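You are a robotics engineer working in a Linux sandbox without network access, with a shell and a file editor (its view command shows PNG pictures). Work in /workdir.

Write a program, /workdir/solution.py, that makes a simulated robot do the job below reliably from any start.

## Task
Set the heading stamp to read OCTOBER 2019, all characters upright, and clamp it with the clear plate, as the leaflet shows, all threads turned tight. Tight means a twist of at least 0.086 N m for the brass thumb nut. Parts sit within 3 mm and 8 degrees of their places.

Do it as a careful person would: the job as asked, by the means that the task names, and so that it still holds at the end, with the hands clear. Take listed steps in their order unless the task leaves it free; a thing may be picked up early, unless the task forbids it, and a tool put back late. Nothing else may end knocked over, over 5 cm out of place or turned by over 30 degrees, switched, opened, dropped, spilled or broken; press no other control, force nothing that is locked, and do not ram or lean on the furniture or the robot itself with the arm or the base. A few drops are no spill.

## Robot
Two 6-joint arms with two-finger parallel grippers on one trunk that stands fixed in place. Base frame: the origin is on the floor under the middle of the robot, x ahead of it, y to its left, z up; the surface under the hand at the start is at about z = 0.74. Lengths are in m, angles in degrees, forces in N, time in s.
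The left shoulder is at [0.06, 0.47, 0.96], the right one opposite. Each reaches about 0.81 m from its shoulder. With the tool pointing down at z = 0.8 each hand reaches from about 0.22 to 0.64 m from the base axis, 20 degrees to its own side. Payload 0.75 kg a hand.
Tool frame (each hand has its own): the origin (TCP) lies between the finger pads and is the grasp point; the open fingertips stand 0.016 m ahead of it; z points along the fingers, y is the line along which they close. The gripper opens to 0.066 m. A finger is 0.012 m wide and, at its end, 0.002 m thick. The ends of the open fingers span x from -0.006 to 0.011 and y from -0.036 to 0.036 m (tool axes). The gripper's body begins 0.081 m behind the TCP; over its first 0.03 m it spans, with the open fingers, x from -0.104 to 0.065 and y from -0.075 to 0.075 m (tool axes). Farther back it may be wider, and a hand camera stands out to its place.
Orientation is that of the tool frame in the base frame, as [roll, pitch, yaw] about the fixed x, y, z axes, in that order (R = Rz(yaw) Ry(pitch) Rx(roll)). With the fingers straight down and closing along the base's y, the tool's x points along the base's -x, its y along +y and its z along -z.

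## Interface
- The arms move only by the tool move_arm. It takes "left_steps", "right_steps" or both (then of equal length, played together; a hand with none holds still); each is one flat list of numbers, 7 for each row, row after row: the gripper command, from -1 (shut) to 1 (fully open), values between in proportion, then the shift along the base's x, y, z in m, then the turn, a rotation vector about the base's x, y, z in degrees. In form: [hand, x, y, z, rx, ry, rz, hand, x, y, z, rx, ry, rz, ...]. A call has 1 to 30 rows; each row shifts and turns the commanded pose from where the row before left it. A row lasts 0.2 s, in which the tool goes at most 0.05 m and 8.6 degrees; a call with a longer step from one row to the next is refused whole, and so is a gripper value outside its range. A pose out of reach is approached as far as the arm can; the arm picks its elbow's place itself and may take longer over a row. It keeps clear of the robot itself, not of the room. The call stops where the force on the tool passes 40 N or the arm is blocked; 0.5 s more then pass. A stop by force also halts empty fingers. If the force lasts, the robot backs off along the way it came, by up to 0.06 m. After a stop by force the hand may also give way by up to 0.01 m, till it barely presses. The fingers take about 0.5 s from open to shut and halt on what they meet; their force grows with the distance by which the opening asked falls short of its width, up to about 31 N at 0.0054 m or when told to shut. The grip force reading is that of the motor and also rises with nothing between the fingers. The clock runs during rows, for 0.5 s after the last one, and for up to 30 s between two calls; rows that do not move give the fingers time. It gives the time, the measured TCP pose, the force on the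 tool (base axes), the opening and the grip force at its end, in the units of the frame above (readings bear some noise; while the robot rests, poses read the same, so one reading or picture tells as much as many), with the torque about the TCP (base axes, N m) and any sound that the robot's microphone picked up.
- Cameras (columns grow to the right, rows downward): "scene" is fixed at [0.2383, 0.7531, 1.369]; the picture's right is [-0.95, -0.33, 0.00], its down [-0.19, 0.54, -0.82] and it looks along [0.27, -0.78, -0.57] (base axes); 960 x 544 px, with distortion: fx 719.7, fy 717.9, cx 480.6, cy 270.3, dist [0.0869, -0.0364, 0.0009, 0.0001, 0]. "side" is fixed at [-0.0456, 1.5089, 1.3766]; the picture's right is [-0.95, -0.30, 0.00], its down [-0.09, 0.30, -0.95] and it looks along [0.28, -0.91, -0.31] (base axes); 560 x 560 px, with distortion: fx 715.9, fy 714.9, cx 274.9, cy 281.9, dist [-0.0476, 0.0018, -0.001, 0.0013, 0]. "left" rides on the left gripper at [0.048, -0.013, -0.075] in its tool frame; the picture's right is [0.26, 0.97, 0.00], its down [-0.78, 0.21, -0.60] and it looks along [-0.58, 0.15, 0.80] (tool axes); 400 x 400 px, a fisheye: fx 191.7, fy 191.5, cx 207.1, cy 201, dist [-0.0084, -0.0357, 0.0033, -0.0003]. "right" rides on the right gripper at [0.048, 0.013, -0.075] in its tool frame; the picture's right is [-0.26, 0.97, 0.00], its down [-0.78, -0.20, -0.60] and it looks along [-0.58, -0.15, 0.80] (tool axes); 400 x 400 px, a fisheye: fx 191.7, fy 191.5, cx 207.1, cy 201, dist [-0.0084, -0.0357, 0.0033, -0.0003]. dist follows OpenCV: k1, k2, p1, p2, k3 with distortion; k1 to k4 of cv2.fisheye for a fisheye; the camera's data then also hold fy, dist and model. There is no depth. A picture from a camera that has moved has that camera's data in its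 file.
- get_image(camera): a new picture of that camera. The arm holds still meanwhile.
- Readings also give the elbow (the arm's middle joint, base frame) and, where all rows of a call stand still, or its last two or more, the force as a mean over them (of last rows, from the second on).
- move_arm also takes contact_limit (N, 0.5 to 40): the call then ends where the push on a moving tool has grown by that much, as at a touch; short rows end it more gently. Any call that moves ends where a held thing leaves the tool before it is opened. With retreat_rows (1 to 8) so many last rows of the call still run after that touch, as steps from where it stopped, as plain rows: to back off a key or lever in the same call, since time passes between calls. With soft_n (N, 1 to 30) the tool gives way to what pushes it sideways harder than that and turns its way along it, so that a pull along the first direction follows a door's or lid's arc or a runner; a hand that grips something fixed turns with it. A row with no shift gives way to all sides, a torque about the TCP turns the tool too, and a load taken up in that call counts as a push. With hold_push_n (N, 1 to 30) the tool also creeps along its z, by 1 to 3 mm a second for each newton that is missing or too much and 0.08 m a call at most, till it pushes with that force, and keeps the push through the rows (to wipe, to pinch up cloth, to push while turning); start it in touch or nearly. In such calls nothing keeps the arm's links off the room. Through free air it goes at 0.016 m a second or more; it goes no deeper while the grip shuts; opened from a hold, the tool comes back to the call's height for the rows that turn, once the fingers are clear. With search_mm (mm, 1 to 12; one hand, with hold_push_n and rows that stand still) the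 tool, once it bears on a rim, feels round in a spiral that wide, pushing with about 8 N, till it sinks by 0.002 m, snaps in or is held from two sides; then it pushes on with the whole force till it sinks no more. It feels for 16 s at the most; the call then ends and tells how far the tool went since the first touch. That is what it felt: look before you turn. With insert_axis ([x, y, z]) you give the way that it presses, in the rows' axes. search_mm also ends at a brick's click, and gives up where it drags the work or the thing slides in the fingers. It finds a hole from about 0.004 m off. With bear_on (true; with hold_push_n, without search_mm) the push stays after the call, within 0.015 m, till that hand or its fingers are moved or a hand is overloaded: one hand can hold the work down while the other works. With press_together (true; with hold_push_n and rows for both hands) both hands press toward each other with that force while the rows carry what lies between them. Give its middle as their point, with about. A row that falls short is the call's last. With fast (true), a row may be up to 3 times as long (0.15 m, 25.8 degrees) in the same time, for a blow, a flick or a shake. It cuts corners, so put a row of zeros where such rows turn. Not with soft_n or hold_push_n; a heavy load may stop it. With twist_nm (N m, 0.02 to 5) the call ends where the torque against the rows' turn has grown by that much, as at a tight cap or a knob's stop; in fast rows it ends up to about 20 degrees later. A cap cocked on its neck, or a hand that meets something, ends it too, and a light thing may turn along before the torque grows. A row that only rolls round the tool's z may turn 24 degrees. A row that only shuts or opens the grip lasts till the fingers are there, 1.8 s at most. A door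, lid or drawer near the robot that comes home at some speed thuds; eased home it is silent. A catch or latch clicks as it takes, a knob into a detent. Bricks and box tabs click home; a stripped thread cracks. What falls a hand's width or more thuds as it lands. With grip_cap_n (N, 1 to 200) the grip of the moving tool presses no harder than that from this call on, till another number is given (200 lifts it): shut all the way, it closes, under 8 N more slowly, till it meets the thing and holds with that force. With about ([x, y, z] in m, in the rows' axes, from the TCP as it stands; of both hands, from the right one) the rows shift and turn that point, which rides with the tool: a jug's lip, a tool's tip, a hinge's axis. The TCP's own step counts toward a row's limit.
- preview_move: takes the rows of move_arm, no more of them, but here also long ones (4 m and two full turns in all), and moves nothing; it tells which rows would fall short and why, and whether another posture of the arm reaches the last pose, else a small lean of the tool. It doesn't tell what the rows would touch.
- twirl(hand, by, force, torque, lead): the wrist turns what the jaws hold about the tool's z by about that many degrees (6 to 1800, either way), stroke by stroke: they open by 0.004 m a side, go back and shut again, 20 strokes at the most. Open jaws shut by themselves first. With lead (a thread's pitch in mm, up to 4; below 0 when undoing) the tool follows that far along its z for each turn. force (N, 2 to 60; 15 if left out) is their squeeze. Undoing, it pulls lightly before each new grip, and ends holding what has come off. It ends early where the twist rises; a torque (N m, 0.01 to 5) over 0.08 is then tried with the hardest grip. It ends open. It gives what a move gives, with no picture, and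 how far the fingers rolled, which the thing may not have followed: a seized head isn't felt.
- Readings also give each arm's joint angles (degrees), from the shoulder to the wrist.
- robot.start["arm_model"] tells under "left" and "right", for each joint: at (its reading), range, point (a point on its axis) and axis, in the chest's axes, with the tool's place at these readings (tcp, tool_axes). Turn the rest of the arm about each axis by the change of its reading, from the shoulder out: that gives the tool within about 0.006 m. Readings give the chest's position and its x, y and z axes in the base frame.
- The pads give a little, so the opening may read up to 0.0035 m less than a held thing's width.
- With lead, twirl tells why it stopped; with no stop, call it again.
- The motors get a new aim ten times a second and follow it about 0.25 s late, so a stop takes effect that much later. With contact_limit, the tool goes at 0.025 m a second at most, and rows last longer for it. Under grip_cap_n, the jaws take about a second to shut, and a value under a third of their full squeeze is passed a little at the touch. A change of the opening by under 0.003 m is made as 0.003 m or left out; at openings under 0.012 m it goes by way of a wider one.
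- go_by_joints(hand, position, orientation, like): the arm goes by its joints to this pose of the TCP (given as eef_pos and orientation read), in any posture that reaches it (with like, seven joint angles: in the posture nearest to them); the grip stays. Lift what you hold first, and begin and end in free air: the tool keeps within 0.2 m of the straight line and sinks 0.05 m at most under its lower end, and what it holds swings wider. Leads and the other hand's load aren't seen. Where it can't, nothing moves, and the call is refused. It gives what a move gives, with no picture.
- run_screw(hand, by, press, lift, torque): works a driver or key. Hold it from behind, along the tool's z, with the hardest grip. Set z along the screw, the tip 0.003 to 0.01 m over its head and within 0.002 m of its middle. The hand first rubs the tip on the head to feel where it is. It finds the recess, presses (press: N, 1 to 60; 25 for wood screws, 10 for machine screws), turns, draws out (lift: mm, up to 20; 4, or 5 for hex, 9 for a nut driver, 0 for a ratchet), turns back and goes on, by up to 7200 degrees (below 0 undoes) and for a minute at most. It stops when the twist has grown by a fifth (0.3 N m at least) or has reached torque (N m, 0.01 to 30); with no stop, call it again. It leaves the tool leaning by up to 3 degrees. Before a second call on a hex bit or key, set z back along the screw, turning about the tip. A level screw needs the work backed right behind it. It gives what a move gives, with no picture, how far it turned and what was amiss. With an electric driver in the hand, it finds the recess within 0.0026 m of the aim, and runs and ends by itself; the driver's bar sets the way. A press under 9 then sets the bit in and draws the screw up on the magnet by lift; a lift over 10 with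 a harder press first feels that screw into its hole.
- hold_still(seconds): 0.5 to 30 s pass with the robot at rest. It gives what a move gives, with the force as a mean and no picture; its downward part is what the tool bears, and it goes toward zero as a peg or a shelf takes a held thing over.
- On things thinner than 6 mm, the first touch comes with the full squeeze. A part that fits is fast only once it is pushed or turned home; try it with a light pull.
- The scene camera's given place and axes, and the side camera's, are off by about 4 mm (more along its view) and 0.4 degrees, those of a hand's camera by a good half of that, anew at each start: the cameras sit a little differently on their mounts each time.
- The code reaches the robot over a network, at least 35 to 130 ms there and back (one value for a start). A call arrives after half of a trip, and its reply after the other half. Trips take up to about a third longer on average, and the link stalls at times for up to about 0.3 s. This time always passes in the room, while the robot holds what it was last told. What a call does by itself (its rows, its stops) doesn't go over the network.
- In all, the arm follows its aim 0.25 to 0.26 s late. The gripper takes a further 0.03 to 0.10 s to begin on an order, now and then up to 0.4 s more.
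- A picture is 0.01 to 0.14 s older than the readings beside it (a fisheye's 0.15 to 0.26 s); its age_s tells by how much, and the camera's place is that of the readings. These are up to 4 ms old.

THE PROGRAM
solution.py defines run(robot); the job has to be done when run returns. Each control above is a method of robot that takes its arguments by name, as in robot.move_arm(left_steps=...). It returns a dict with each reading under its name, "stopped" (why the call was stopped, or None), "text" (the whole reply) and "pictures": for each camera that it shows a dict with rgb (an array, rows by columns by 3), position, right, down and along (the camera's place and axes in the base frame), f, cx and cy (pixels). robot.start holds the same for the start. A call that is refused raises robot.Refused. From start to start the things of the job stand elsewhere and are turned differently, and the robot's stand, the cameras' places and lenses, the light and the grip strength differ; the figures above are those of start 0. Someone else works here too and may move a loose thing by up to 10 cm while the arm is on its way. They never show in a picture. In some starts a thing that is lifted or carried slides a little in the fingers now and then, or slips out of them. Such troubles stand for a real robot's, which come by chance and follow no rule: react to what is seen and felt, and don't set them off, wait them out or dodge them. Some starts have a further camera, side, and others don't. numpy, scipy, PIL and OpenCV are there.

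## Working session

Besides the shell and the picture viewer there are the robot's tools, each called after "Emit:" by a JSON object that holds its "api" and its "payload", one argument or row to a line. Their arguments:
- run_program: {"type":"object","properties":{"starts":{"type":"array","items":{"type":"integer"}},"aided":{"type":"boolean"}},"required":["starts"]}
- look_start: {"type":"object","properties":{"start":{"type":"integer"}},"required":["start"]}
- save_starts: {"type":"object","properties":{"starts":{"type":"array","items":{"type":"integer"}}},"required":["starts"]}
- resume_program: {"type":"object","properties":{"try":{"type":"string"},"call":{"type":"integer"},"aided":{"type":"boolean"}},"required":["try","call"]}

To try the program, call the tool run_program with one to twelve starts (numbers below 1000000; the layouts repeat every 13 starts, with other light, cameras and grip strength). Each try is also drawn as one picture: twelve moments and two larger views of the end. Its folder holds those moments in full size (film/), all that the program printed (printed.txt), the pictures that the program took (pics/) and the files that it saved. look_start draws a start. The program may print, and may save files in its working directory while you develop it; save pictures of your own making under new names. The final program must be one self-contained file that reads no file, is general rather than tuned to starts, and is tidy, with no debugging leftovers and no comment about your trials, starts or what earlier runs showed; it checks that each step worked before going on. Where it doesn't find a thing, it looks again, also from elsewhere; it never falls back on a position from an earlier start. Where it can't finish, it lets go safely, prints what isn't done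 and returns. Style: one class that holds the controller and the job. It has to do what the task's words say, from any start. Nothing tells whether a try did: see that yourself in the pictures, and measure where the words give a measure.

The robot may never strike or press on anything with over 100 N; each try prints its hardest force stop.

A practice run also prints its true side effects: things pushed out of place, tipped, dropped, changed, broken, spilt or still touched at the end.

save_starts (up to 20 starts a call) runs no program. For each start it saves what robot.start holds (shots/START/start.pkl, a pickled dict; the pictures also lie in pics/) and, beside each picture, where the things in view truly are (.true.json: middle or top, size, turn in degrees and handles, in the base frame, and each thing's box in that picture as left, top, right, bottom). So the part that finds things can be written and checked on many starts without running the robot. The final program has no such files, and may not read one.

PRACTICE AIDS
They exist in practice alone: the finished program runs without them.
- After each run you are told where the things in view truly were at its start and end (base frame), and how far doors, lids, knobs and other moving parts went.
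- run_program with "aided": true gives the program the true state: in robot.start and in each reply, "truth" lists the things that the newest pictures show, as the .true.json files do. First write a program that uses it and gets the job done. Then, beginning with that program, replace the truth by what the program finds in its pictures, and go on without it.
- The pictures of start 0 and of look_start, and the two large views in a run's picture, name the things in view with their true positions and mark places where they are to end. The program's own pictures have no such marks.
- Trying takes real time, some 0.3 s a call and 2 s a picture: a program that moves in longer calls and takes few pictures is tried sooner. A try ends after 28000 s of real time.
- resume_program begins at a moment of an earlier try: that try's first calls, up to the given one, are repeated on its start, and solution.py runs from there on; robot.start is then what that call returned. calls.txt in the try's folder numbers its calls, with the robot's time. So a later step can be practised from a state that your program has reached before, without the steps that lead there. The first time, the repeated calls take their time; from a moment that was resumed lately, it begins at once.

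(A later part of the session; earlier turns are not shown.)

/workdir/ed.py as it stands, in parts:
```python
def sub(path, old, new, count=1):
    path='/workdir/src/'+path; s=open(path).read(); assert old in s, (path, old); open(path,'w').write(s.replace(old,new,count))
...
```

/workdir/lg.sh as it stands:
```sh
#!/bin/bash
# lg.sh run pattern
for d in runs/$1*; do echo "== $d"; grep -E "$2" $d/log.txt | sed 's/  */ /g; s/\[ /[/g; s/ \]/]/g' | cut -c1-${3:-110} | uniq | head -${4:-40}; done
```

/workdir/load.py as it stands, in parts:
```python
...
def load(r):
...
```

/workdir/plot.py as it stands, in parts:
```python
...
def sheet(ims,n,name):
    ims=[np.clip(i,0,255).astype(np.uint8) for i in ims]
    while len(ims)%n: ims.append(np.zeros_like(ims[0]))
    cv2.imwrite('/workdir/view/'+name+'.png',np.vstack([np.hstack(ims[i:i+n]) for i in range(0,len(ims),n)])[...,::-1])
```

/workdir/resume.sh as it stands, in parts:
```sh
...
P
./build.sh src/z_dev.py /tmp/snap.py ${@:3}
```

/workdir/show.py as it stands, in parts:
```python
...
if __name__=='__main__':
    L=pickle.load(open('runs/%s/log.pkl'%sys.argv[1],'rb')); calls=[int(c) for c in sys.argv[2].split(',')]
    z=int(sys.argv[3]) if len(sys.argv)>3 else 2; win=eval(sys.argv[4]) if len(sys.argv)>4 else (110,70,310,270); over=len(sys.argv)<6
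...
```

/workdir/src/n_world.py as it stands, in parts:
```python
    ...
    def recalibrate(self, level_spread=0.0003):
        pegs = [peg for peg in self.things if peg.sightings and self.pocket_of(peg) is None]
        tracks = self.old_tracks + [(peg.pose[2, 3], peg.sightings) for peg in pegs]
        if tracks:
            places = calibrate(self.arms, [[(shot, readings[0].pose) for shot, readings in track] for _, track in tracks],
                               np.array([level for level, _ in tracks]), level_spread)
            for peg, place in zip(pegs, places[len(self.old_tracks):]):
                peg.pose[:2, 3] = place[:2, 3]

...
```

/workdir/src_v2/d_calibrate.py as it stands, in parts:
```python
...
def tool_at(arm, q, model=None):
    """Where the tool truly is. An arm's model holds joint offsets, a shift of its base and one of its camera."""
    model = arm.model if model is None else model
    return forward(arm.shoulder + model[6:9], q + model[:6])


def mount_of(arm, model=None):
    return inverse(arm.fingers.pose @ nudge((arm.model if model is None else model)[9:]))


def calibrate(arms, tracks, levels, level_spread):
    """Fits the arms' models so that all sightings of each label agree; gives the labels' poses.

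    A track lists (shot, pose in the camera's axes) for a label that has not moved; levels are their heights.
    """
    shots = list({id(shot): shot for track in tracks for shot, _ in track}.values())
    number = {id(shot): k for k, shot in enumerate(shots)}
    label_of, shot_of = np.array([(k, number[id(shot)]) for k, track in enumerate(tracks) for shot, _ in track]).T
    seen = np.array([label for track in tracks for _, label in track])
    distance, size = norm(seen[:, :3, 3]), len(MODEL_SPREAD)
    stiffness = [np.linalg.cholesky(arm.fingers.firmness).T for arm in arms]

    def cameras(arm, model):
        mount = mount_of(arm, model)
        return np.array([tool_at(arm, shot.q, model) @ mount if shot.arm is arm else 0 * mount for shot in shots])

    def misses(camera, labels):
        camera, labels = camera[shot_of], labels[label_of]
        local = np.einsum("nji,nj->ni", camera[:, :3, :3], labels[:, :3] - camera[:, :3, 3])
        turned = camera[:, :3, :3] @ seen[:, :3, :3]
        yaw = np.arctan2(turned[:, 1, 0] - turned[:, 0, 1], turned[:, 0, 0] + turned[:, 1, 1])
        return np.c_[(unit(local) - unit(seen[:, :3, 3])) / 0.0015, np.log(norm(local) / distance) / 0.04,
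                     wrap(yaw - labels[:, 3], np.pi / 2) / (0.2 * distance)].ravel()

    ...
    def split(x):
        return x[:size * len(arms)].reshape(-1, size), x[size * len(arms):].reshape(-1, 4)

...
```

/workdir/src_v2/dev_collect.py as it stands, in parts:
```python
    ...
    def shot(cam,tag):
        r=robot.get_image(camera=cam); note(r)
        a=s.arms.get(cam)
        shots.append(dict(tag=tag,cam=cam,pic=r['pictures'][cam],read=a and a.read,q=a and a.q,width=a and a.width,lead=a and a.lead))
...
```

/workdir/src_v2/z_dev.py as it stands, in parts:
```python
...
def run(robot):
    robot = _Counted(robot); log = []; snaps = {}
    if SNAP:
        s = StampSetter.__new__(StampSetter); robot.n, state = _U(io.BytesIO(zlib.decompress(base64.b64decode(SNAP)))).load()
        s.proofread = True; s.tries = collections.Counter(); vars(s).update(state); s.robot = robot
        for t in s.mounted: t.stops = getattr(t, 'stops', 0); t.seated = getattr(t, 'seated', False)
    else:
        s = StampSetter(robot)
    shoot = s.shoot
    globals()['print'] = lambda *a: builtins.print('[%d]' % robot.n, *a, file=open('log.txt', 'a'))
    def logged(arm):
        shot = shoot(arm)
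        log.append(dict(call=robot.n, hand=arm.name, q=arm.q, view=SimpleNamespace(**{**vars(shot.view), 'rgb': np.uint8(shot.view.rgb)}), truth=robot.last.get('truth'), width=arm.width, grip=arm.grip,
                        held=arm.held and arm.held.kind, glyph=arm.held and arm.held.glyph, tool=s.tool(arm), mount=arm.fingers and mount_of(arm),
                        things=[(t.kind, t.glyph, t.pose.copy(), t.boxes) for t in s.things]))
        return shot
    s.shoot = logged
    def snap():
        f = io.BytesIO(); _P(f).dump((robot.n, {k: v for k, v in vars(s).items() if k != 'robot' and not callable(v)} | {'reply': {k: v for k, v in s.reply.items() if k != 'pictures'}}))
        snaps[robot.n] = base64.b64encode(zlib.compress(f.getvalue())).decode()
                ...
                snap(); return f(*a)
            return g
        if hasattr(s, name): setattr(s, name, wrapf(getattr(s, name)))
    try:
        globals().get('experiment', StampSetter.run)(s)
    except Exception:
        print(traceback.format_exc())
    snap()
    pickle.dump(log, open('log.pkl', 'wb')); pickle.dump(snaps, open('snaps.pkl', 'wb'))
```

Emit:
{"api": "run_program", "payload": {
  "starts": [300,301,302,303,304,305,306,307,308,309,310,311]
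}}

```text
start 300: the simulator could not run this start; take another

start 301: the simulator could not run this start; take another

start 302: the program ran to its end; ended at 2282 s after 835 calls; force stops 0; side effects: none; picture: runs/054_start302/film.png
truly, at the start (base frame, m): stamp frame middle [0.368, -0.105, 0.765], turned 172.0 degrees; letter o peg middle [0.363, 0.151, 0.756], turned -128.0 degrees; letter c peg middle [0.575, 0.335, 0.756], turned -6.0 degrees; letter t peg middle [0.324, 0.062, 0.756], turned 154.0 degrees; letter o peg middle [0.478, 0.067, 0.756], turned 63.0 degrees; letter b peg middle [0.661, 0.247, 0.756], turned -125.0 degrees; letter e peg middle [0.512, 0.333, 0.756], turned 9.0 degrees; letter r peg middle [0.431, 0.045, 0.756], turned 59.0 degrees; figure two peg middle [0.315, -0.191, 0.756], turned -169.0 degrees; figure zero peg middle [0.511, -0.35, 0.756], turned -129.0 degrees; figure one peg middle [0.568, -0.365, 0.756], turned 104.0 degrees; figure nine peg middle [0.588, -0.242, 0.756], turned 122.0 degrees; clear clamp plate middle [0.579, -0.017, 0.753], turned 75.0 degrees; brass thumb nut middle [0.592, -0.177, 0.747], turned 21.0 degrees; brass thumb nut middle [0.676, -0.334, 0.747], turned 14.0 degrees; figure eight peg middle [0.501, -0.193, 0.764], turned -90.0 degrees
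truly, at the end (base frame, m): stamp frame middle [0.372, -0.107, 0.765], turned 172.0 degrees; letter o peg middle [0.37, -0.125, 0.758], turned 172.0 degrees; letter c peg middle [0.411, -0.131, 0.758], turned 172.0 degrees; letter t peg middle [0.39, -0.127, 0.758], turned 172.0 degrees; letter o peg middle [0.431, -0.133, 0.758], turned 172.0 degrees; letter b peg middle [0.349, -0.122, 0.758], turned 172.0 degrees; letter e peg middle [0.329, -0.119, 0.758], turned 172.0 degrees; letter r peg middle [0.309, -0.117, 0.758], turned 172.0 degrees; figure two peg middle [0.406, -0.094, 0.758], turned 172.0 degrees; figure zero peg middle [0.385, -0.091, 0.758], turned 172.0 degrees; figure one peg middle [0.365, -0.087, 0.758], turned 172.0 degrees; figure nine peg middle [0.344, -0.085, 0.758], turned 172.0 degrees; clear clamp plate middle [0.372, -0.107, 0.788], turned -8.0 degrees; brass thumb nut middle [0.456, -0.119, 0.788], turned -106.0 degrees; brass thumb nut middle [0.288, -0.095, 0.788], turned -76.0 degrees; figure three peg middle [0.501, -0.277, 0.764], turned 180.0 degrees

start 303: the simulator could not run this start; take another

start 304: the simulator could not run this start; take another

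start 305: the program ran to its end; ended at 1592 s after 592 calls; force stops 0; side effects: none; picture: runs/054_start305/film.png
truly, at the start (base frame, m): stamp frame middle [0.419, -0.084, 0.765], turned -17.0 degrees; letter o peg middle [0.675, 0.146, 0.756], turned 31.0 degrees; letter c peg middle [0.408, 0.044, 0.756], turned -149.0 degrees; letter t peg middle [0.4, 0.004, 0.756], turned -166.0 degrees; letter o peg middle [0.374, 0.229, 0.756], turned -147.0 degrees; letter b peg middle [0.501, 0.276, 0.756], turned -162.0 degrees; letter e peg middle [0.576, 0.276, 0.756], turned -125.0 degrees; letter r peg middle [0.609, 0.313, 0.756], turned 165.0 degrees; figure two peg middle [0.636, -0.365, 0.756], turned -82.0 degrees; figure zero peg middle [0.558, -0.3, 0.756], turned 151.0 degrees; figure one peg middle [0.495, -0.187, 0.756], turned -127.0 degrees; figure nine peg middle [0.398, -0.233, 0.756], turned -51.0 degrees; clear clamp plate middle [0.575, -0.054, 0.753], turned -95.0 degrees; brass thumb nut middle [0.477, -0.416, 0.747], turned 20.0 degrees; brass thumb nut middle [0.292, -0.379, 0.747], turned 125.0 degrees; letter m peg middle [0.478, 0.103, 0.764], turned -90.0 degrees
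truly, at the end (base frame, m): stamp frame middle [0.42, -0.084, 0.765], turned -17.0 degrees; letter o peg middle [0.424, -0.067, 0.758], turned -17.0 degrees; letter c peg middle [0.385, -0.055, 0.758], turned -17.0 degrees; letter t peg middle [0.406, -0.061, 0.758], turned -17.0 degrees; letter o peg middle [0.366, -0.05, 0.758], turned -17.0 degrees; letter b peg middle [0.444, -0.073, 0.758], turned -17.0 degrees; letter e peg middle [0.464, -0.079, 0.758], turned -17.0 degrees; letter r peg middle [0.484, -0.084, 0.758], turned -17.0 degrees; figure two peg middle [0.385, -0.094, 0.758], turned -16.0 degrees; figure zero peg middle [0.405, -0.099, 0.758], turned -17.0 degrees; figure one peg middle [0.425, -0.104, 0.758], turned -16.0 degrees; figure nine peg middle [0.444, -0.11, 0.758], turned -17.0 degrees; clear clamp plate middle [0.42, -0.084, 0.788], turned 164.0 degrees; brass thumb nut middle [0.501, -0.109, 0.788], turned 164.0 degrees; brass thumb nut middle [0.338, -0.06, 0.788], turned -139.0 degrees; figure three peg middle [0.501, -0.327, 0.764], turned 180.0 degrees

start 306: the program ran to its end; ended at 1517 s after 580 calls; force stops 0; side effects: none; picture: runs/054_start306/film.png
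truly, at the start (base frame, m): stamp frame middle [0.505, -0.109, 0.765], turned -92.0 degrees; letter o peg middle [0.672, -0.074, 0.756], turned 75.0 degrees; letter c peg middle [0.397, -0.128, 0.756], turned -133.0 degrees; letter t peg middle [0.677, -0.168, 0.756], turned 61.0 degrees; letter o peg middle [0.359, 0.279, 0.756], turned -86.0 degrees; letter b peg middle [0.423, -0.084, 0.756], turned 54.0 degrees; letter e peg middle [0.388, 0.103, 0.756], turned -93.0 degrees; letter r peg middle [0.397, 0.003, 0.756], turned -174.0 degrees; figure two peg middle [0.326, -0.146, 0.756], turned -60.0 degrees; figure zero peg middle [0.413, -0.223, 0.756], turned 66.0 degrees; figure one peg middle [0.572, -0.362, 0.756], turned -46.0 degrees; figure nine peg middle [0.545, -0.495, 0.756], turned -97.0 degrees; clear clamp plate middle [0.595, -0.12, 0.753], turned -90.0 degrees; brass thumb nut middle [0.631, -0.302, 0.747], turned -10.0 degrees; brass thumb nut middle [0.619, -0.45, 0.747], turned -70.0 degrees; figure eight peg middle [0.501, -0.293, 0.764], turned -90.0 degrees
truly, at the end (base frame, m): stamp frame middle [0.474, -0.136, 0.765], turned -75.0 degrees; letter o peg middle [0.475, -0.072, 0.758], turned -75.0 degrees; letter c peg middle [0.481, -0.092, 0.758], turned -75.0 degrees; letter t peg middle [0.486, -0.112, 0.758], turned -75.0 degrees; letter o peg middle [0.492, -0.131, 0.758], turned -75.0 degrees; letter b peg middle [0.497, -0.151, 0.758], turned -75.0 degrees; letter e peg middle [0.502, -0.171, 0.758], turned -75.0 degrees; letter r peg middle [0.508, -0.19, 0.758], turned -75.0 degrees; figure two peg middle [0.449, -0.111, 0.758], turned -75.0 degrees; figure zero peg middle [0.454, -0.131, 0.758], turned -75.0 degrees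; figure one peg middle [0.46, -0.151, 0.758], turned -75.0 degrees; figure nine peg middle [0.465, -0.17, 0.758], turned -75.0 degrees; clear clamp plate middle [0.475, -0.136, 0.788], turned -75.0 degrees; brass thumb nut middle [0.451, -0.054, 0.788], turned 54.0 degrees; brass thumb nut middle [0.497, -0.218, 0.788], turned 26.0 degrees; figure three peg middle [0.501, -0.377, 0.764], turned -180.0 degrees

start 307: the simulator could not run this start; take another

start 308: the simulator could not run this start; take another

start 309: the program ran to its end; ended at 1621 s after 598 calls; force stops 0; side effects: none; picture: runs/054_start309/film.png
truly, at the start (base frame, m): stamp frame middle [0.494, -0.017, 0.765], turned -88.0 degrees; letter o peg middle [0.641, -0.051, 0.756], turned -2.0 degrees; letter c peg middle [0.325, -0.034, 0.756], turned -147.0 degrees; letter t peg middle [0.455, 0.359, 0.756], turned -74.0 degrees; letter o peg middle [0.406, -0.109, 0.756], turned -164.0 degrees; letter b peg middle [0.314, 0.115, 0.756], turned 72.0 degrees; letter e peg middle [0.61, 0.255, 0.756], turned 43.0 degrees; letter r peg middle [0.516, 0.335, 0.756], turned 102.0 degrees; figure two peg middle [0.617, -0.234, 0.756], turned 58.0 degrees; figure zero peg middle [0.352, -0.117, 0.756], turned 146.0 degrees; figure one peg middle [0.556, -0.14, 0.756], turned -89.0 degrees; figure nine peg middle [0.578, -0.206, 0.756], turned -40.0 degrees; clear clamp plate middle [0.637, 0.092, 0.753], turned -90.0 degrees; brass thumb nut middle [0.597, -0.335, 0.747], turned -67.0 degrees; brass thumb nut middle [0.417, -0.019, 0.747], turned 107.0 degrees; figure eight peg middle [0.501, -0.193, 0.764], turned -90.0 degrees
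truly, at the end (base frame, m): stamp frame middle [0.447, -0.02, 0.765], turned -60.0 degrees; letter o peg middle [0.462, -0.011, 0.758], turned -60.0 degrees; letter c peg middle [0.442, 0.024, 0.758], turned -60.0 degrees; letter t peg middle [0.453, 0.006, 0.758], turned -60.0 degrees; letter o peg middle [0.432, 0.042, 0.758], turned -60.0 degrees; letter b peg middle [0.473, -0.029, 0.758], turned -60.0 degrees; letter e peg middle [0.483, -0.046, 0.758], turned -60.0 degrees; letter r peg middle [0.493, -0.065, 0.758], turned -60.0 degrees; figure two peg middle [0.416, -0.003, 0.758], turned -60.0 degrees; figure zero peg middle [0.427, -0.02, 0.758], turned -60.0 degrees; figure one peg middle [0.437, -0.038, 0.758], turned -60.0 degrees; figure nine peg middle [0.447, -0.056, 0.758], turned -60.0 degrees; clear clamp plate middle [0.447, -0.02, 0.788], turned -60.0 degrees; brass thumb nut middle [0.49, -0.094, 0.788], turned 44.0 degrees; brass thumb nut middle [0.404, 0.053, 0.788], turned 54.0 degrees; figure three peg middle [0.501, -0.277, 0.764], turned -180.0 degrees

start 310: the program ran to its end; ended at 1600 s after 615 calls; force stops 0; side effects: none; picture: runs/054_start310/film.png
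truly, at the start (base frame, m): stamp frame middle [0.405, -0.11, 0.765], turned -39.0 degrees; letter o peg middle [0.355, 0.055, 0.756], turned 94.0 degrees; letter c peg middle [0.565, -0.054, 0.756], turned 23.0 degrees; letter t peg middle [0.595, 0.056, 0.756], turned -9.0 degrees; letter o peg middle [0.396, 0.024, 0.756], turned -86.0 degrees; letter b peg middle [0.472, 0.211, 0.756], turned -92.0 degrees; letter e peg middle [0.374, 0.106, 0.756], turned -103.0 degrees; letter r peg middle [0.622, 0.007, 0.756], turned -33.0 degrees; figure two peg middle [0.612, -0.455, 0.756], turned -106.0 degrees; figure zero peg middle [0.352, -0.232, 0.756], turned -11.0 degrees; figure one peg middle [0.535, -0.14, 0.756], turned -2.0 degrees; figure nine peg middle [0.305, -0.411, 0.756], turned 150.0 degrees; clear clamp plate middle [0.652, -0.17, 0.753], turned -91.0 degrees; brass thumb nut middle [0.572, -0.108, 0.747], turned 22.0 degrees; brass thumb nut middle [0.576, -0.332, 0.747], turned 31.0 degrees; letter m peg middle [0.478, 0.053, 0.764], turned -90.0 degrees
truly, at the end (base frame, m): stamp frame middle [0.407, -0.11, 0.765], turned -37.0 degrees; letter o peg middle [0.418, -0.095, 0.758], turned -36.0 degrees; letter c peg middle [0.385, -0.071, 0.758], turned -37.0 degrees; letter t peg middle [0.401, -0.083, 0.758], turned -37.0 degrees; letter o peg middle [0.368, -0.058, 0.758], turned -37.0 degrees; letter b peg middle [0.434, -0.107, 0.758], turned -37.0 degrees; letter e peg middle [0.451, -0.12, 0.758], turned -37.0 degrees; letter r peg middle [0.467, -0.132, 0.758], turned -37.0 degrees; figure two peg middle [0.372, -0.106, 0.758], turned -37.0 degrees; figure zero peg middle [0.388, -0.118, 0.758], turned -37.0 degrees; figure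 one peg middle [0.404, -0.13, 0.758], turned -37.0 degrees; figure nine peg middle [0.421, -0.142, 0.758], turned -37.0 degrees; clear clamp plate middle [0.407, -0.11, 0.788], turned 143.0 degrees; brass thumb nut middle [0.339, -0.059, 0.788], turned 93.0 degrees; brass thumb nut middle [0.475, -0.161, 0.788], turned 131.0 degrees; figure three peg middle [0.501, -0.377, 0.764], turned -180.0 degrees

start 311: the simulator could not run this start; take another
```

```bash
cd /workdir; ls -d runs/054*; for d in runs/054*; do echo $d $(ls $d); done; df -h /workdir | tail -1; free -g | head -2; ./lg.sh 054 "Setback|Done|Not done|Traceback" 130 20
```

```text
runs/054_start300
runs/054_start301
runs/054_start302
runs/054_start303
runs/054_start304
runs/054_start305
runs/054_start306
runs/054_start307
runs/054_start308
runs/054_start309
runs/054_start310
runs/054_start311
runs/054_start300 log.txt pics printed.txt solution.py
runs/054_start301 log.txt pics printed.txt solution.py
runs/054_start302 calls.txt film film.png log.pkl log.txt pics printed.txt snaps.pkl solution.py
runs/054_start303 log.txt pics printed.txt solution.py
runs/054_start304 log.txt pics printed.txt solution.py
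runs/054_start305 calls.txt film film.png log.pkl log.txt pics printed.txt snaps.pkl solution.py
runs/054_start306 calls.txt film film.png log.pkl log.txt pics printed.txt snaps.pkl solution.py
runs/054_start307 log.txt pics printed.txt solution.py
runs/054_start308 log.txt pics printed.txt solution.py
runs/054_start309 calls.txt film film.png log.pkl log.txt pics printed.txt snaps.pkl solution.py
runs/054_start310 calls.txt film film.png log.pkl log.txt pics printed.txt snaps.pkl solution.py
runs/054_start311 log.txt pics printed.txt solution.py
/dev/vda        252G  6.7G   75G   9% /
               total        used        free      shared  buff/cache   available
Mem:               3           0           3           0           0           3
== runs/054_start300
[178] Setback: things have moved around the peg
== runs/054_start301
== runs/054_start302
[386] Setback: the fingers don't get down to their grip
[451] Setback: the nut isn't on its stud
[835] Done.
== runs/054_start303
[132] Setback: the peg won't go into its pocket
[150] Setback: things have moved where the peg is to go
== runs/054_start304
== runs/054_start305
[326] Setback: the plate isn't where it was
[592] Done.
== runs/054_start306
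[279] Setback: things have moved around the peg
[580] Done.
== runs/054_start307
== runs/054_start308
== runs/054_start309
[598] Done.
== runs/054_start310
[615] Done.
== runs/054_start311
[313] Setback: things have moved around the peg
```

```bash
cd /workdir; for s in 300 301 303 304 307 308 311; do d=runs/054_start$s; echo "== $s $(ls $d/pics | wc -l) pics; printed: $(wc -c < $d/printed.txt)"; tail -3 $d/log.txt | cut -c1-170; stat -c '%y' $d/solution.py $d/log.txt | cut -c12-19 | xargs; done; for s in 302 305 306 309 310; do d=runs/054_start$s; echo $s $(stat -c '%y' $d/solution.py $d/log.txt | cut -c12-19 | xargs); done; dmesg 2>/dev/null | tail -5
```

```text
== 300 194 pics; printed: 0
[398]    descended [-0.4  1.7  0. ]
[399]    took right nut None width 0.0173 lean 0 room 0.016
[402]    frame [0.4 0.5] 0.08
01:14:47 02:17:48
== 301 176 pics; printed: 0
[393]    stroke 0 0.06 599 300 False 0.0175 [ 2.6  0.4 -5. ] [] 
[399]    sits nut [-0.1  1.2] 0.57 0.99
[399]    frame [-0.1  1.2] 0.0
01:14:32 01:57:39
== 303 188 pics; printed: 0
[386]    search [ 1.8 -0.2  2.8]  it sank and bears again, or i
[389]    frame [0.6 0.1] 0.16
[389] setting peg 8, 2 955.8
01:14:48 02:17:49
== 304 168 pics; printed: 0
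[350] reading the words 872.5
[352]    sync
[354]    frame [ 0.3 -0.5] -0.13
01:14:44 01:27:57
== 307 168 pics; printed: 0
[353]    search [ 0.8 -0.1  1.4]  it sank and bears again, or i
[356]    frame [0.5 0.3] 0.22
[356] setting peg 10, 1 902.0
01:14:32 02:17:47
== 308 172 pics; printed: 0
[362]    search [1.2 0.6 1.6] 
[365]    frame [0.9 0.6] -0.44
[365] reading the words 899.0
01:14:19 02:17:49
== 311 192 pics; printed: 0
[334]    loose peg False True 1 [ 0.417 -0.12   0.748] -30 0.14 True
[334]    loose plate False True 0 [ 0.565 -0.074  0.753] 0 0.22 True
[339]    frame [-0.5  0.1] -0.16
01:14:33 01:27:31
302 01:14:17 02:42:42
305 01:14:20 02:32:40
306 01:14:48 02:32:06
309 01:14:30 02:34:24
310 01:14:19 02:32:04
```

```bash
cd /workdir; grep -n "shot\.q\|shot\.arm\|\.sightings\|own\[0\]" src/[a-p]_*.py | cut -c1-170; grep -n "log.pkl" *.py *.sh | cut -c1-60 | awk -F: '{print $1}' | sort -u | xargs
```

```text
src/d_calibrate.py:32:        return np.array([tool_at(arm, shot.q, model) @ mount if shot.arm is arm else 0 * mount for shot in shots])
src/d_calibrate.py:49:    firsts = [tool_at(shot.arm, shot.q) @ mount_of(shot.arm) @ label for (shot, label), *_ in tracks]
src/n_world.py:43:        return tool_at(shot.arm, shot.q) @ mount_of(shot.arm)
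src/n_world.py:59:            own = [shot for shot in shots if shot.arm is arm]
src/n_world.py:60:            view = SimpleNamespace(**vars(own[0].view))
src/n_world.py:62:            told = inverse(view.pose) @ forward(arm.shoulder, own[0].q)
src/n_world.py:85:        pegs = [peg for peg in self.things if peg.sightings and self.pocket_of(peg) is None]
src/n_world.py:86:        tracks = self.old_tracks + [(peg.pose[2, 3], peg.sightings) for peg in pegs]
src/n_world.py:98:        if len(thing.sightings) > 1 and self.pocket_of(thing) is None:
src/n_world.py:99:            self.old_tracks.append((thing.pose[2, 3], thing.sightings))
src/n_world.py:100:        thing.sightings = []
src/n_world.py:123:        peg.sightings = peg.sightings + [(shot, readings)]
body.py calls.py fit1.py fit2.py fit3.py fr1.py fr2.py last.py load.py rain.py rain2.py show.py solution.py t11.py t17.py t18.py t19.py t20.py t21.py t22.py t29.py t30.py t35.py t36.py t45.py
```

```bash
cd /workdir; python3 - <<'P'
from ed import *
sub('d_calibrate.py','''    A track lists (shot, pose in the camera's axes) for a label that has not moved; levels are their heights.
    """
    shots = list({id(shot): shot for track in tracks for shot, _ in track}.values())
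    number = {id(shot): k for k, shot in enumerate(shots)}
    label_of, shot_of = np.array([(k, number[id(shot)]) for k, track in enumerate(tracks) for shot, _ in track]).T
    seen = np.array([label for track in tracks for _, label in track])
''','''    A track lists (arm, joints, pose in the camera's axes) for a label that has not moved; levels are their heights.
    """
    stances = {id(q): (arm, q) for track in tracks for arm, q, _ in track}
    number = {key: k for k, key in enumerate(stances)}
    label_of, stance_of = np.array([(k, number[id(q)]) for k, track in enumerate(tracks) for _, q, _ in track]).T
    seen = np.array([label for track in tracks for *_, label in track])
''')
sub('d_calibrate.py','''tool_at(arm, shot.q, model) @ mount if shot.arm is arm else 0 * mount for shot in shots])''','''tool_at(arm, q, model) @ mount if its is arm else 0 * mount for its, q in stances.values()])''')
sub('d_calibrate.py','camera[shot_of]','camera[stance_of]')
sub('d_calibrate.py','''[tool_at(shot.arm, shot.q) @ mount_of(shot.arm) @ label for (shot, label), *_ in tracks]''','''[tool_at(arm, q) @ mount_of(arm) @ label for (arm, q, label), *_ in tracks]''')
sub('n_world.py','''            places = calibrate(self.arms, [[(shot, readings[0].pose) for shot, readings in track] for _, track in tracks],
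                               np.array([level for level, _ in tracks]), level_spread)
''','''            places = calibrate(self.arms, [track for _, track in tracks], [level for level, _ in tracks], level_spread)
''')
sub('n_world.py','peg.sightings + [(shot, readings)]','peg.sightings + [(shot.arm, shot.q, label.pose)]')
sub('z_dev.py','''        log.append(dict(''','''        keep(dict(''')
sub('z_dev.py','''    shoot = s.shoot
''','''    shoot = s.shoot
    def keep(e):
        with open('log.pkl', 'ab') as f: pickle.dump(e, f)
''')
sub('z_dev.py','''    pickle.dump(log, open('log.pkl', 'wb')); pickle.dump''','''    import resource; print('peak MB', resource.getrusage(resource.RUSAGE_SELF).ru_maxrss // 1024, 'cpu', round(resource.getrusage(resource.RUSAGE_SELF).ru_utime))
    pickle.dump''')
P
cat >> load.py <<'P'

def read_log(run):
    import pickle
    L=[]
    with open('runs/%s/log.pkl'%run,'rb') as f:
        while True:
            try: e=pickle.load(f)
            except EOFError: return L
            L+= e if isinstance(e,list) else [e]
P
sed -i "s#L=pickle.load(open('runs/%s/log.pkl'%sys.argv\[1\],'rb'))#L=read_log(sys.argv[1])#" show.py; cat load.py | cut -c1-200; ./build.sh src/z_dev.py
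grep -v text runs/054_start302/log.txt | awk -F'[][]' '$2>=365 && $2<480' | cut -c1-140 | head -70
```

```text
import pickle,glob,sys,numpy as np
for f in sorted(glob.glob('/workdir/src/[a-l]_*.py')): exec(compile(open(f).read(),f,'exec'))
RUNS=sorted(glob.glob('/workdir/runs/008_start*'))
NAME=dict(zip('o c t b e r n v m two zero one nine eight three'.split(),'OCTBERNVM201983'))
def load(r):
    shots,things,sh=pickle.load(open(r+'/log.pkl','rb'))
    for s in shots: s['view']=make_view(s['pic'])
    for h in HANDS:
        S=[s for s in shots if s['cam']==h]; v=make_view(S[0]['pic']); v.rgb=np.percentile([s['view'].rgb for s in S[:8]],70,axis=0).astype(np.float32)
        m=inverse(fit_outline(v,inverse(inverse(S[0]['read'])@v.pose),finger_marks(),dark_edge,[.004]*3+[.004]*3,(9,5,3,2)).pose)
        hide_hand(v,m,.066)
        for s in S: s['mount']=m; s['view'].clear=v.clear.copy()
    return shots,things,sh

def read_log(run):
    import pickle
    L=[]
    with open('runs/%s/log.pkl'%run,'rb') as f:
        while True:
            try: e=pickle.load(f)
            except EOFError: return L
            L+= e if isinstance(e,list) else [e]
2149 solution.py
[365]    sync
[368]    descended [ 0.2  0.5 -0.3]
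[369]    took right plate None width 0.0148 lean 35 room 0.03
[372]    set down [ 0.4  -0.02] [ 0.7 -1.3  0.5]
[377]    frame [-0.3  0.6] 0.16
[378]    descended [2.8 2.3 2.6]
[381]    descended [-3.7 -2.4 -2.6]
[384]    descended [-0.2 -2.5 -3.2]
[386] Setback: the fingers don't get down to their grip
[389]    frame [ 0.2 -0.2] 0.11
[390]    descended [-0.6  0.2  2.1]
[391]    took right plate None width 0.0148 lean 0 room 0.03
[394]    frame [0.2 1.4] 0.11
[394]    frame [-0.6 -0. ] -0.25
[395]    plate peck 0 [[85.1, -1.9, 40.3], [-84.9, -1.8, 40.1]] [-0.7, 0.7, 4.1]
[396]    plate seat [[85.0, -1.4, 34.4], [-85.0, -1.4, 34.9]]
[399]    frame [ 0.6 -0.1] 0.09
[399]    frame [-0.6 -0.1] -0.18
[399]    sits plate [-0.2  0.5] 0.49 0.99
[399] starting nut 1 1120.2
[405]    descended [ 0.8  1.  -0.1]
[406]    took right nut None width 0.0179 lean 10 room 0.03
[409]    set down [ 0.52 -0.12] [-1.2 -0.2 -0.9]
[415]    descended [ 1.  -0.7 -0.5]
[416]    took right nut None width 0.0179 lean 0 room 0.022
[419]    frame [-1.3 -0.7] -0.11
[420]    nut peck [-0.5 -0.6 -0.5] [2.4, 2.4, 7.5]
[422]    nut roll [-3.   0.5 -1.2] [7.2, 6.6, -4.9] None
[427]    frame [-0.1  0.2] -0.07
[428]    nut peck [ 0.9 -1.2 -1.5] [0.8, 0.6, 7.9]
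[430]    nut roll [-3.4  0.2 -1.6] [4.6, 4.9, -3.3] None
[435]    frame [0.  0.1] 0.0
[436]    nut peck [-0.5 -2.  -1.8] [5.8, 4.4, 9.7]
[438]    nut roll [-0.8 -3.  -2.3] [9.9, 8.3, -3.9] None
[440] running nut 1 down 1241.7
[444]    sits nut [-9.   2.9] 0.13 0.97
[446]    frame [2.3 0.1] 0.21
[449]    sits nut [-6.5  5.7] 0.11 0.96
[451]    frame [-0.   0.1] 0.07
[451] Setback: the nut isn't on its stud
[453]    frame [-1.1 -0.3] -0.05
[455]    frame [0.7 0.3] 0.12
[457]    frame [-0.5 -1.3] -0.32
[457]    loose nut True True 2 [ 0.506 -0.107  0.747] 0 0.24 False
[459]    loose nut True True 1 [ 0.51  -0.109  0.749] 45 0.14 True
[461]    loose nut True True 1 [ 0.51  -0.11   0.749] 45 0.14 True
[463]    frame [0.  0.2] -0.15
[465]    sync
[467]    loose nut True True 1 [ 0.51  -0.109  0.749] 53 0.13 True
[470]    descended [-0.4 -1.4 -0.6]
[471]    took right nut None width 0.0134 lean 0 room 0.012
[474]    set down [ 0.44  -0.033] [-1.5 -0.7 -0.6]
[478]    frame [0.3 0.2] 0.05
[478]    loose nut True True 1 [ 0.439 -0.04   0.749] 90 0.14 True
```

```bash
cd /workdir; grep -v text runs/054_start303/log.txt | awk -F'[][]' '$2>=110 && $2<215' | cut -c1-140 | head -60; echo; grep -v text runs/054_start311/log.txt | awk -F'[][]' '$2>=295' | cut -c1-140 | head -40
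```

```text
[110]    took right peg C width 0.015 lean 20 room 0.015
[113]    set down [ 0.32 -0.1 ] [ 0.   0.5 -1.5]
[119]    descended [-1.3 -0.7 -0.3]
[120]    took right peg C width 0.015 lean 0 room 0.027
[123]    frame [ 0.  -0.3] -0.22
[124]    peck 1 1 [ 4.2 -1.3 19.5] [-2.0, -2.9, 18.0]
[125]    search [-3.5 -1.1 13.7] 
[127]    sync
[130]    frame [ 0.1 -0.3] -0.27
[131]    peck 1 0 [-0.7 -0.4 16.1] [1.2, 1.4, 4.5]
[132]    search [-2.6 -0.9 10.5] 
[132] Setback: the peg won't go into its pocket
[135]    sync
[138]    set down [ 0.32 -0.1 ] [-0.4 -0.7 -1.2]
[150] Setback: things have moved where the peg is to go
[158]    descended [ 0.5  0.1 -1.1]
[159]    took right peg None width 0.015 lean 0 room 0.021
[162]    set down [ 0.28  -0.144] [-1.  -0.6 -2.1]
[174]    descended [-1.2 -1.3  0.2]
[175]    took right peg None width 0.0319 lean 0 room 0.024
[178]    set down [ 0.32  -0.084] [ 1.  -0.5  0. ]
[191]    descended [ 0.3 -0.8  0.5]
[192]    took right peg None width 0.015 lean 35 room 0.013
[196]    set down [ 0.28 -0.14] [ 0.5 -0.1 -0.5]
[210]    descended [0.  1.4 1.5]
[211]    took right peg None width 0.015 lean 35 room 0.026
[213]    sync

[296]    set down [0.32  0.037] [-0.5  0.5  0.2]
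[300]    loose peg False True 1 [0.319 0.053 0.748] 90 0.15 False
[300]    loose peg True True 1 [0.317 0.02  0.748] 90 0.14 True
[302]    loose peg False True 1 [0.319 0.053 0.748] 88 0.15 True
[302]    loose peg True True 1 [0.317 0.021 0.748] 90 0.14 True
[305]    sync
[307]    loose nut False True 0 [ 0.557 -0.277  0.747] 0 0.27 True
[307]    loose plate False True 0 [ 0.566 -0.073  0.753] 0 0.24 True
[307]    loose peg False False 1 [0.318 0.022 0.748] -90 0.34 True
[310]    loose peg False True 1 [0.319 0.053 0.748] 88 0.14 True
[310]    loose peg False True 1 [0.319 0.022 0.748] -90 0.14 True
[313] Setback: things have moved around the peg
[316]    loose peg False True 1 [0.318 0.053 0.748] 90 0.14 True
[316]    loose peg True True 1 [0.317 0.021 0.748] -90 0.13 True
[319]    loose nut False True 0 [ 0.557 -0.277  0.747] 0 0.27 True
[319]    loose plate False True 0 [ 0.566 -0.074  0.753] 0 0.24 True
[319]    loose peg False False 1 [0.318 0.022 0.748] -90 0.34 True
[322]    loose peg False True 1 [0.319 0.053 0.748] 88 0.14 True
[322]    loose peg True True 1 [0.317 0.021 0.748] -90 0.14 True
[326]    descended [-1.1 -0.4  0.4]
[327]    took right peg None width 0.0151 lean 0 room 0.008
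[330]    set down [ 0.434 -0.128] [-0.8 -0.2 -0.3]
[334]    loose peg False True 1 [ 0.417 -0.12   0.748] -30 0.14 True
[334]    loose plate False True 0 [ 0.565 -0.074  0.753] 0 0.22 True
[339]    frame [-0.5  0.1] -0.16
```

```bash
cd /workdir; ls runs/054_start303/pics | sed -n 60,76p | xargs; python3 show.py 054_start302 414,419,427,435,444,449 2 "(110,70,310,270)"; grep -v text runs/054_start311/log.txt | awk -F'[][]' '$2>=200 && $2<297' | grep -v "frame\|sync" | cut -c1-140 | head -50;  grep "text" runs/054_start302/log.txt | awk -F'[][]' '$2>=405 && $2<445' | cut -c1-250
```

```text
072_right.png 075_right.json 075_right.png 077_right.json 077_right.png 081_right.json 081_right.png 090_right.json 090_right.png 094_left.json 094_left.png 100_left.json 100_left.png 114_right.json 114_right.png 120_right.json 120_right.png
[210]    descended [1.8 0.6 2.2]
[211]    took right peg O width 0.0151 lean 5 room 0.001
[214]    set down [0.22 0.  ] [ 0.2 -0.7  0.3]
[221]    descended [0.3 0.4 1.6]
[222]    took right peg O width 0.0151 lean 0 room 0.008
[226]    peck 0 0 [-0.5  0.5 13.9] [6.7, 9.3, 11.0]
[227]    search [-0.2 -0.1  0.5]  it sank and bears again, or i
[240]    descended [-0.1  0.7  0.6]
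[241]    took right peg O width 0.0151 lean 5 room 0.001
[244]    set down [0.22 0.  ] [ 0.6 -0.5 -0.1]
[251]    descended [-0.5  1.2  0.3]
[252]    took right peg O width 0.0151 lean 0 room 0.008
[256]    peck 0 1 [-0.7  1.2 13.7] [5.0, 7.6, 11.1]
[257]    search [-1.2  0.8 -0.9]  it sank and bears again, or i
[274]    loose peg True True 1 [0.515 0.066 0.748] 105 0.24 False
[278]    loose peg True True 1 [0.513 0.066 0.748] 105 0.14 True
[282]    loose plate False True 0 [ 0.566 -0.071  0.753] 0 0.21 True
[282]    loose peg True True 1 [0.515 0.066 0.748] 105 0.15 True
[288]    loose plate False True 0 [ 0.566 -0.071  0.753] 0 0.21 True
[288]    loose peg True True 1 [0.515 0.067 0.748] 105 0.15 True
[292]    descended [-0.2 -0.7 -0.5]
[293]    took left peg None width 0.0151 lean 10 room 0.016
[296]    set down [0.32  0.037] [-0.5  0.5  0.2]
```

View /workdir/view/a.png

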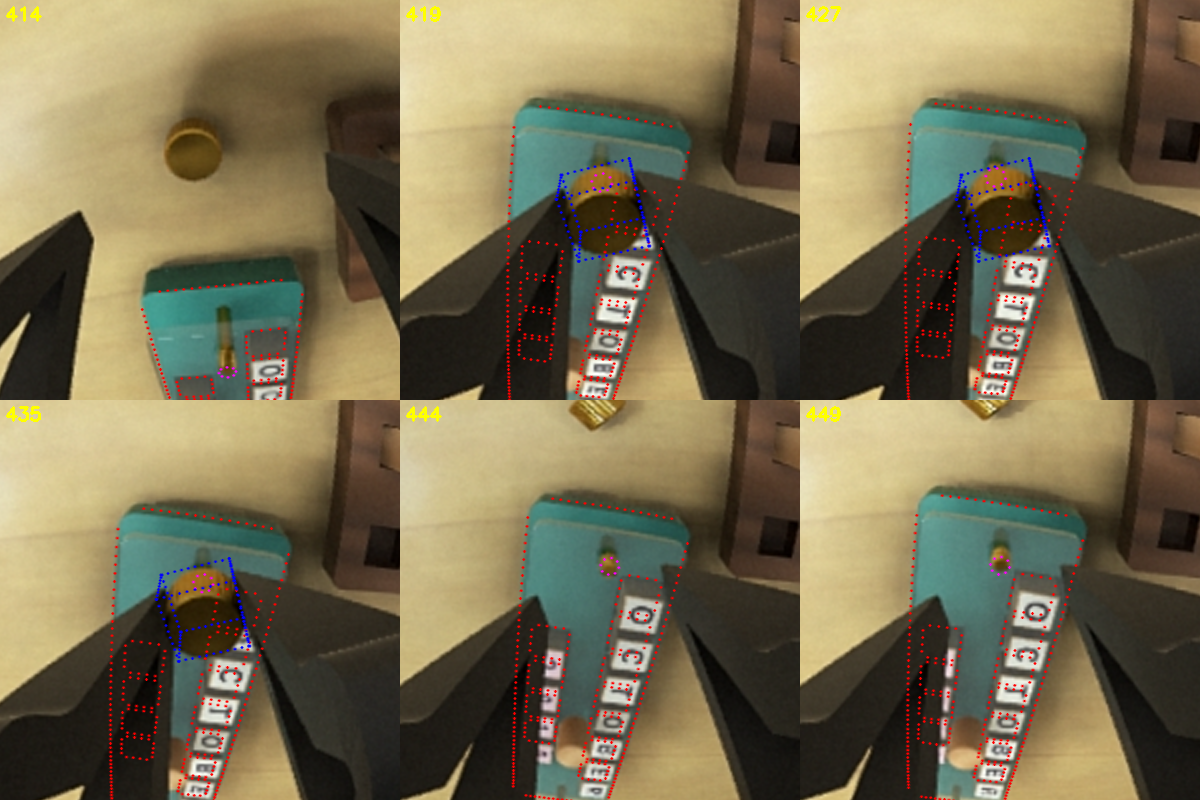

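```bash
cd /workdir; grep -v text runs/054_start311/log.txt | awk -F'[][]' '$2>=55 && $2<212' | grep -v "frame\|sync" | cut -c1-140 | head -50; ls runs/054_start311/pics | grep png | xargs
```

```text
[62] setting peg 1, O 86.5
[69]    descended [0.7 0.3 1.4]
[70]    took left peg O width 0.0151 lean 5 room 0.018
[73]    set down [0.44 0.06] [-0.8 -0.  -0.1]
[79]    descended [-1.3 -0.6 -0.4]
[80]    took left peg O width 0.0151 lean 4 room 0.017
[84]    peck 0 4 [-0.8  0.3 11. ] [0.3, 0.1, 4.9]
[85]    search [ 0.1  0.8 -0.6] 
[93] setting peg 2, C 191.7
[103]    descended [-0.8 -0.1 -1.5]
[104]    took left peg C width 0.0151 lean 50 room 0.013
[109]    set down [0.26 0.04] [-0.2  0.9 -1.6]
[116]    descended [1.2 1.5 2.9]
[117]    took right peg C width 0.0151 lean 0 room 0.017
[126]    peck 1 0 [ 0.2 -1.  10.3] [-1.2, -0.6, 4.7]
[127]    search [-1.1 -0.5 -1.3] 
[130] setting peg 3, T 300.3
[139]    descended [-1.2 -2.6  0.4]
[140]    took right peg T width 0.0151 lean 30 room 0.03
[143]    set down [ 0.44 -0.06] [ 0.5  0.4 -0.1]
[149]    descended [0.2 0.2 0.7]
[150]    took right peg T width 0.0151 lean 0 room 0.023
[154]    peck 2 0 [-1.2  0.4 14.4] [2.0, 1.4, 6.9]
[155]    search [-1.  -0.2  1.4]  it sank and bears again, or i
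[158] setting peg 4, O 370.3
[210]    descended [1.8 0.6 2.2]
[211]    took right peg O width 0.0151 lean 5 room 0.001
000_left.png 000_right.png 000_scene.png 000_side.png 008_left.png 011_left.png 013_left.png 016_left.png 018_left.png 021_left.png 023_left.png 026_left.png 028_left.png 031_left.png 033_left.png 035_left.png 039_right.png 041_right.png 044_right.png 046_right.png 049_right.png 051_right.png 054_right.png 056_right.png 058_right.png 061_right.png 063_right.png 066_right.png 068_right.png 071_right.png 073_right.png 076_right.png 080_left.png 084_left.png 097_left.png 103_left.png 109_left.png 115_right.png 121_left.png 124_left.png 142_right.png 148_right.png 150_right.png 153_right.png 159_right.png 163_right.png 166_right.png 179_right.png 185_right.png 191_right.png 196_left.png 200_left.png 204_left.png 207_right.png 209_right.png 213_right.png 216_right.png 220_right.png 224_right.png 229_left.png 233_left.png 236_left.png 239_right.png 243_right.png 246_right.png 258_right.png 264_right.png 269_right.png 273_right.png 276_right.png 279_right.png 291_right.png 296_right.png 301_right.png 307_left.png 309_left.png 312_left.png 314_left.png 317_left.png 321_left.png 323_left.png 325_left.png 327_left.png 330_left.png 332_left.png 345_left.png 347_left.png 352_right.png 356_left.png 362_left.png 365_right.png 369_left.png 381_right.png 385_left.png 387_left.png 389_left.png
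```

```bash
cd /workdir; cat > pics.py <<'P'
import sys,cv2,glob,numpy as np
from plot import sheet
run=sys.argv[1]; z=float(sys.argv[3]) if len(sys.argv)>3 else 1; win=eval(sys.argv[4]) if len(sys.argv)>4 else (40,0,360,320)
ims=[]
for n in sys.argv[2].split(','):
    im=cv2.imread(glob.glob('runs/%s/pics/%03d_*.png'%(run,int(n)))[0])[win[1]:win[3],win[0]:win[2],::-1]
    im=cv2.resize(im,None,fx=z,fy=z,interpolation=cv2.INTER_CUBIC); cv2.putText(im,n,(5,20),0,.6,(255,255,0),2); ims.append(im)
sheet(ims,max(1,1300//ims[0].shape[1]),'a')
P
python3 pics.py 054_start311 84,243,246,258,345,347,352,356; grep -v text runs/054_start311/log.txt | awk -F'[][]' '$2>=156 && $2<275' | grep  "frame" | cut -c1-60 | xargs; grep -h "nut peck\|nut roll" runs/054_start3{00,01,02,05,06,09,10}/log.txt runs/046*/log.txt | sed 's/  */ /g' | cut -c1-90 | paste - - | head -40
```

```text
[158] frame [-0.5 -0.2] -0.16 [225] frame [-0.2 0.6] -0.28 [230] frame [ 0.5 -0.5] 0.01 [255] frame [-0. -0.1] 0.36 [260] frame [0.3 0.1] -0.14 [272] frame [-0.5 0.2] -0.12
[379] nut peck [ 1.5 -0.2 -0.4] [0.9, -1.5, 3.9]	[381] nut roll [ 0.9 -0.6 -3.1] [18.0, -18.1, -3.2] None
[420] nut peck [-0.5 -0.6 -0.5] [2.4, 2.4, 7.5]	[422] nut roll [-3. 0.5 -1.2] [7.2, 6.6, -4.9] None
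[428] nut peck [ 0.9 -1.2 -1.5] [0.8, 0.6, 7.9]	[430] nut roll [-3.4 0.2 -1.6] [4.6, 4.9, -3.3] None
[436] nut peck [-0.5 -2. -1.8] [5.8, 4.4, 9.7]	[438] nut roll [-0.8 -3. -2.3] [9.9, 8.3, -3.9] None
[582] nut peck [-0.3 0.3 -0.3] [-2.2, -2.6, 8.9]	[584] nut roll [ 0.9 -2.3 -3.8] [15.4, 15.3, -4.9] None
[668] nut peck [ 0.2 -0. -2.6] [-0.3, 0.6, 10.1]	[670] nut roll [ 0.8 -0. -4.1] [6.0, 12.2, -7.4] None
[375] nut peck [ 1.2 0.7 -3.4] [1.5, 0.7, 5.9]	[377] nut roll [-0.6 0.3 -4.3] [9.4, 12.2, -5.3] None
[450] nut peck [ 0.9 0.6 -1.6] [3.6, 2.7, 6.8]	[452] nut roll [-0.3 0.9 -5.4] [22.3, 19.6, -4.1] None
[364] nut peck [-0.4 0. -3. ] [3.4, 4.0, 6.8]	[366] nut roll [-0.8 -0.1 -3.8] [11.3, 12.3, -1.9] None
[439] nut peck [ 0. -0.1 -3.2] [1.8, 0.1, 6.3]	[441] nut roll [-0.6 -0.3 -4. ] [9.6, 5.9, -3.4] None
[366] nut peck [ 1.1 -0.6 -2.3] [2.3, -2.2, 6.4]	[368] nut roll [ 0.6 0. -3. ] [7.5, -8.3, -4.5] None
[456] nut peck [-0. 0.4 -2.2] [1.4, 1.2, 3.4]	[458] nut roll [-0.2 -1.3 -4.1] [-5.8, -4.4, -7.9] None
[405] nut peck [-0.2 -1.7 -3.6] [2.1, 2.3, 7.2]	[407] nut roll [ 1.3 -1.3 -4.4] [2.8, 4.0, -4.1] None
[480] nut peck [ 1.5 1.3 -1.5] [5.7, 2.2, 8.6]	[482] nut roll [ 0.4 1.8 -2.3] [15.2, 9.5, -2.6] None
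[409] nut peck [-0.2 -0.2 -3.1] [2.2, 2.4, 7.9]	[411] nut roll [ 0. -1. -4.2] [13.2, 14.9, -1.5] None
[484] nut peck [ 0.3 -0.6 -3.2] [3.0, 1.3, 6.4]	[486] nut roll [ 0.3 -0.5 -4.1] [15.5, 9.4, -3.5] None
[361] nut peck [ 1.1 1.2 -2.3] [0.4, 0.2, 8.3]	[363] nut roll [-0.2 1.5 -3.1] [9.4, 13.5, -4.3] None
[439] nut peck [-0.2 -0.7 -2.3] [-4.3, -5.4, 5.5]	[441] nut roll [ 0.1 -0.4 -2.8] [20.1, 16.1, -3.0] None
[370] nut peck [ 0.1 0.2 -2.4] [1.4, -1.3, 4.6]	[372] nut roll [ 0.3 0.4 -3.1] [14.5, -16.5, -3.3] None
[447] nut peck [-0.5 -0.7 -2.5] [-8.1, -7.4, 6.7]	[449] nut roll [-0.5 -1.2 -3.4] [16.5, 14.2, -1.0] None
[484] nut peck [ 0.9 0.8 -1.7] [-1.4, -2.2, 7.8]	[486] nut roll [-0.2 1. -3. ] [13.8, 13.2, -4.5] None
[557] nut peck [ 0.3 -0.3 -1.9] [-8.0, -4.4, 5.1]	[559] nut roll [ 0.5 -0.4 -3.1] [20.4, 11.0, -1.9] None
[381] nut peck [ 0.3 -0.6 -2.2] [1.3, -1.7, 7.1]	[383] nut roll [ 0.5 -0.5 -2.7] [8.5, -10.8, -3.3] None
[465] nut peck [-1. -0.4 -4.3] [0.9, 0.1, 4.6]	[467] nut roll [-1.5 -0.2 -5.1] [10.3, 8.5, -6.4] None
[484] nut peck [ 1. -0.3 -2.4] [-0.7, 0.5, 5.8]	[486] nut roll [ 0.6 -0.1 -3.2] [5.2, -5.2, -4.5] None
[570] nut peck [-0.8 -0.1 -2.7] [2.8, 1.6, 3.8]	[572] nut roll [-0.4 -0.5 -4.7] [8.0, 6.3, -6.7] None
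```

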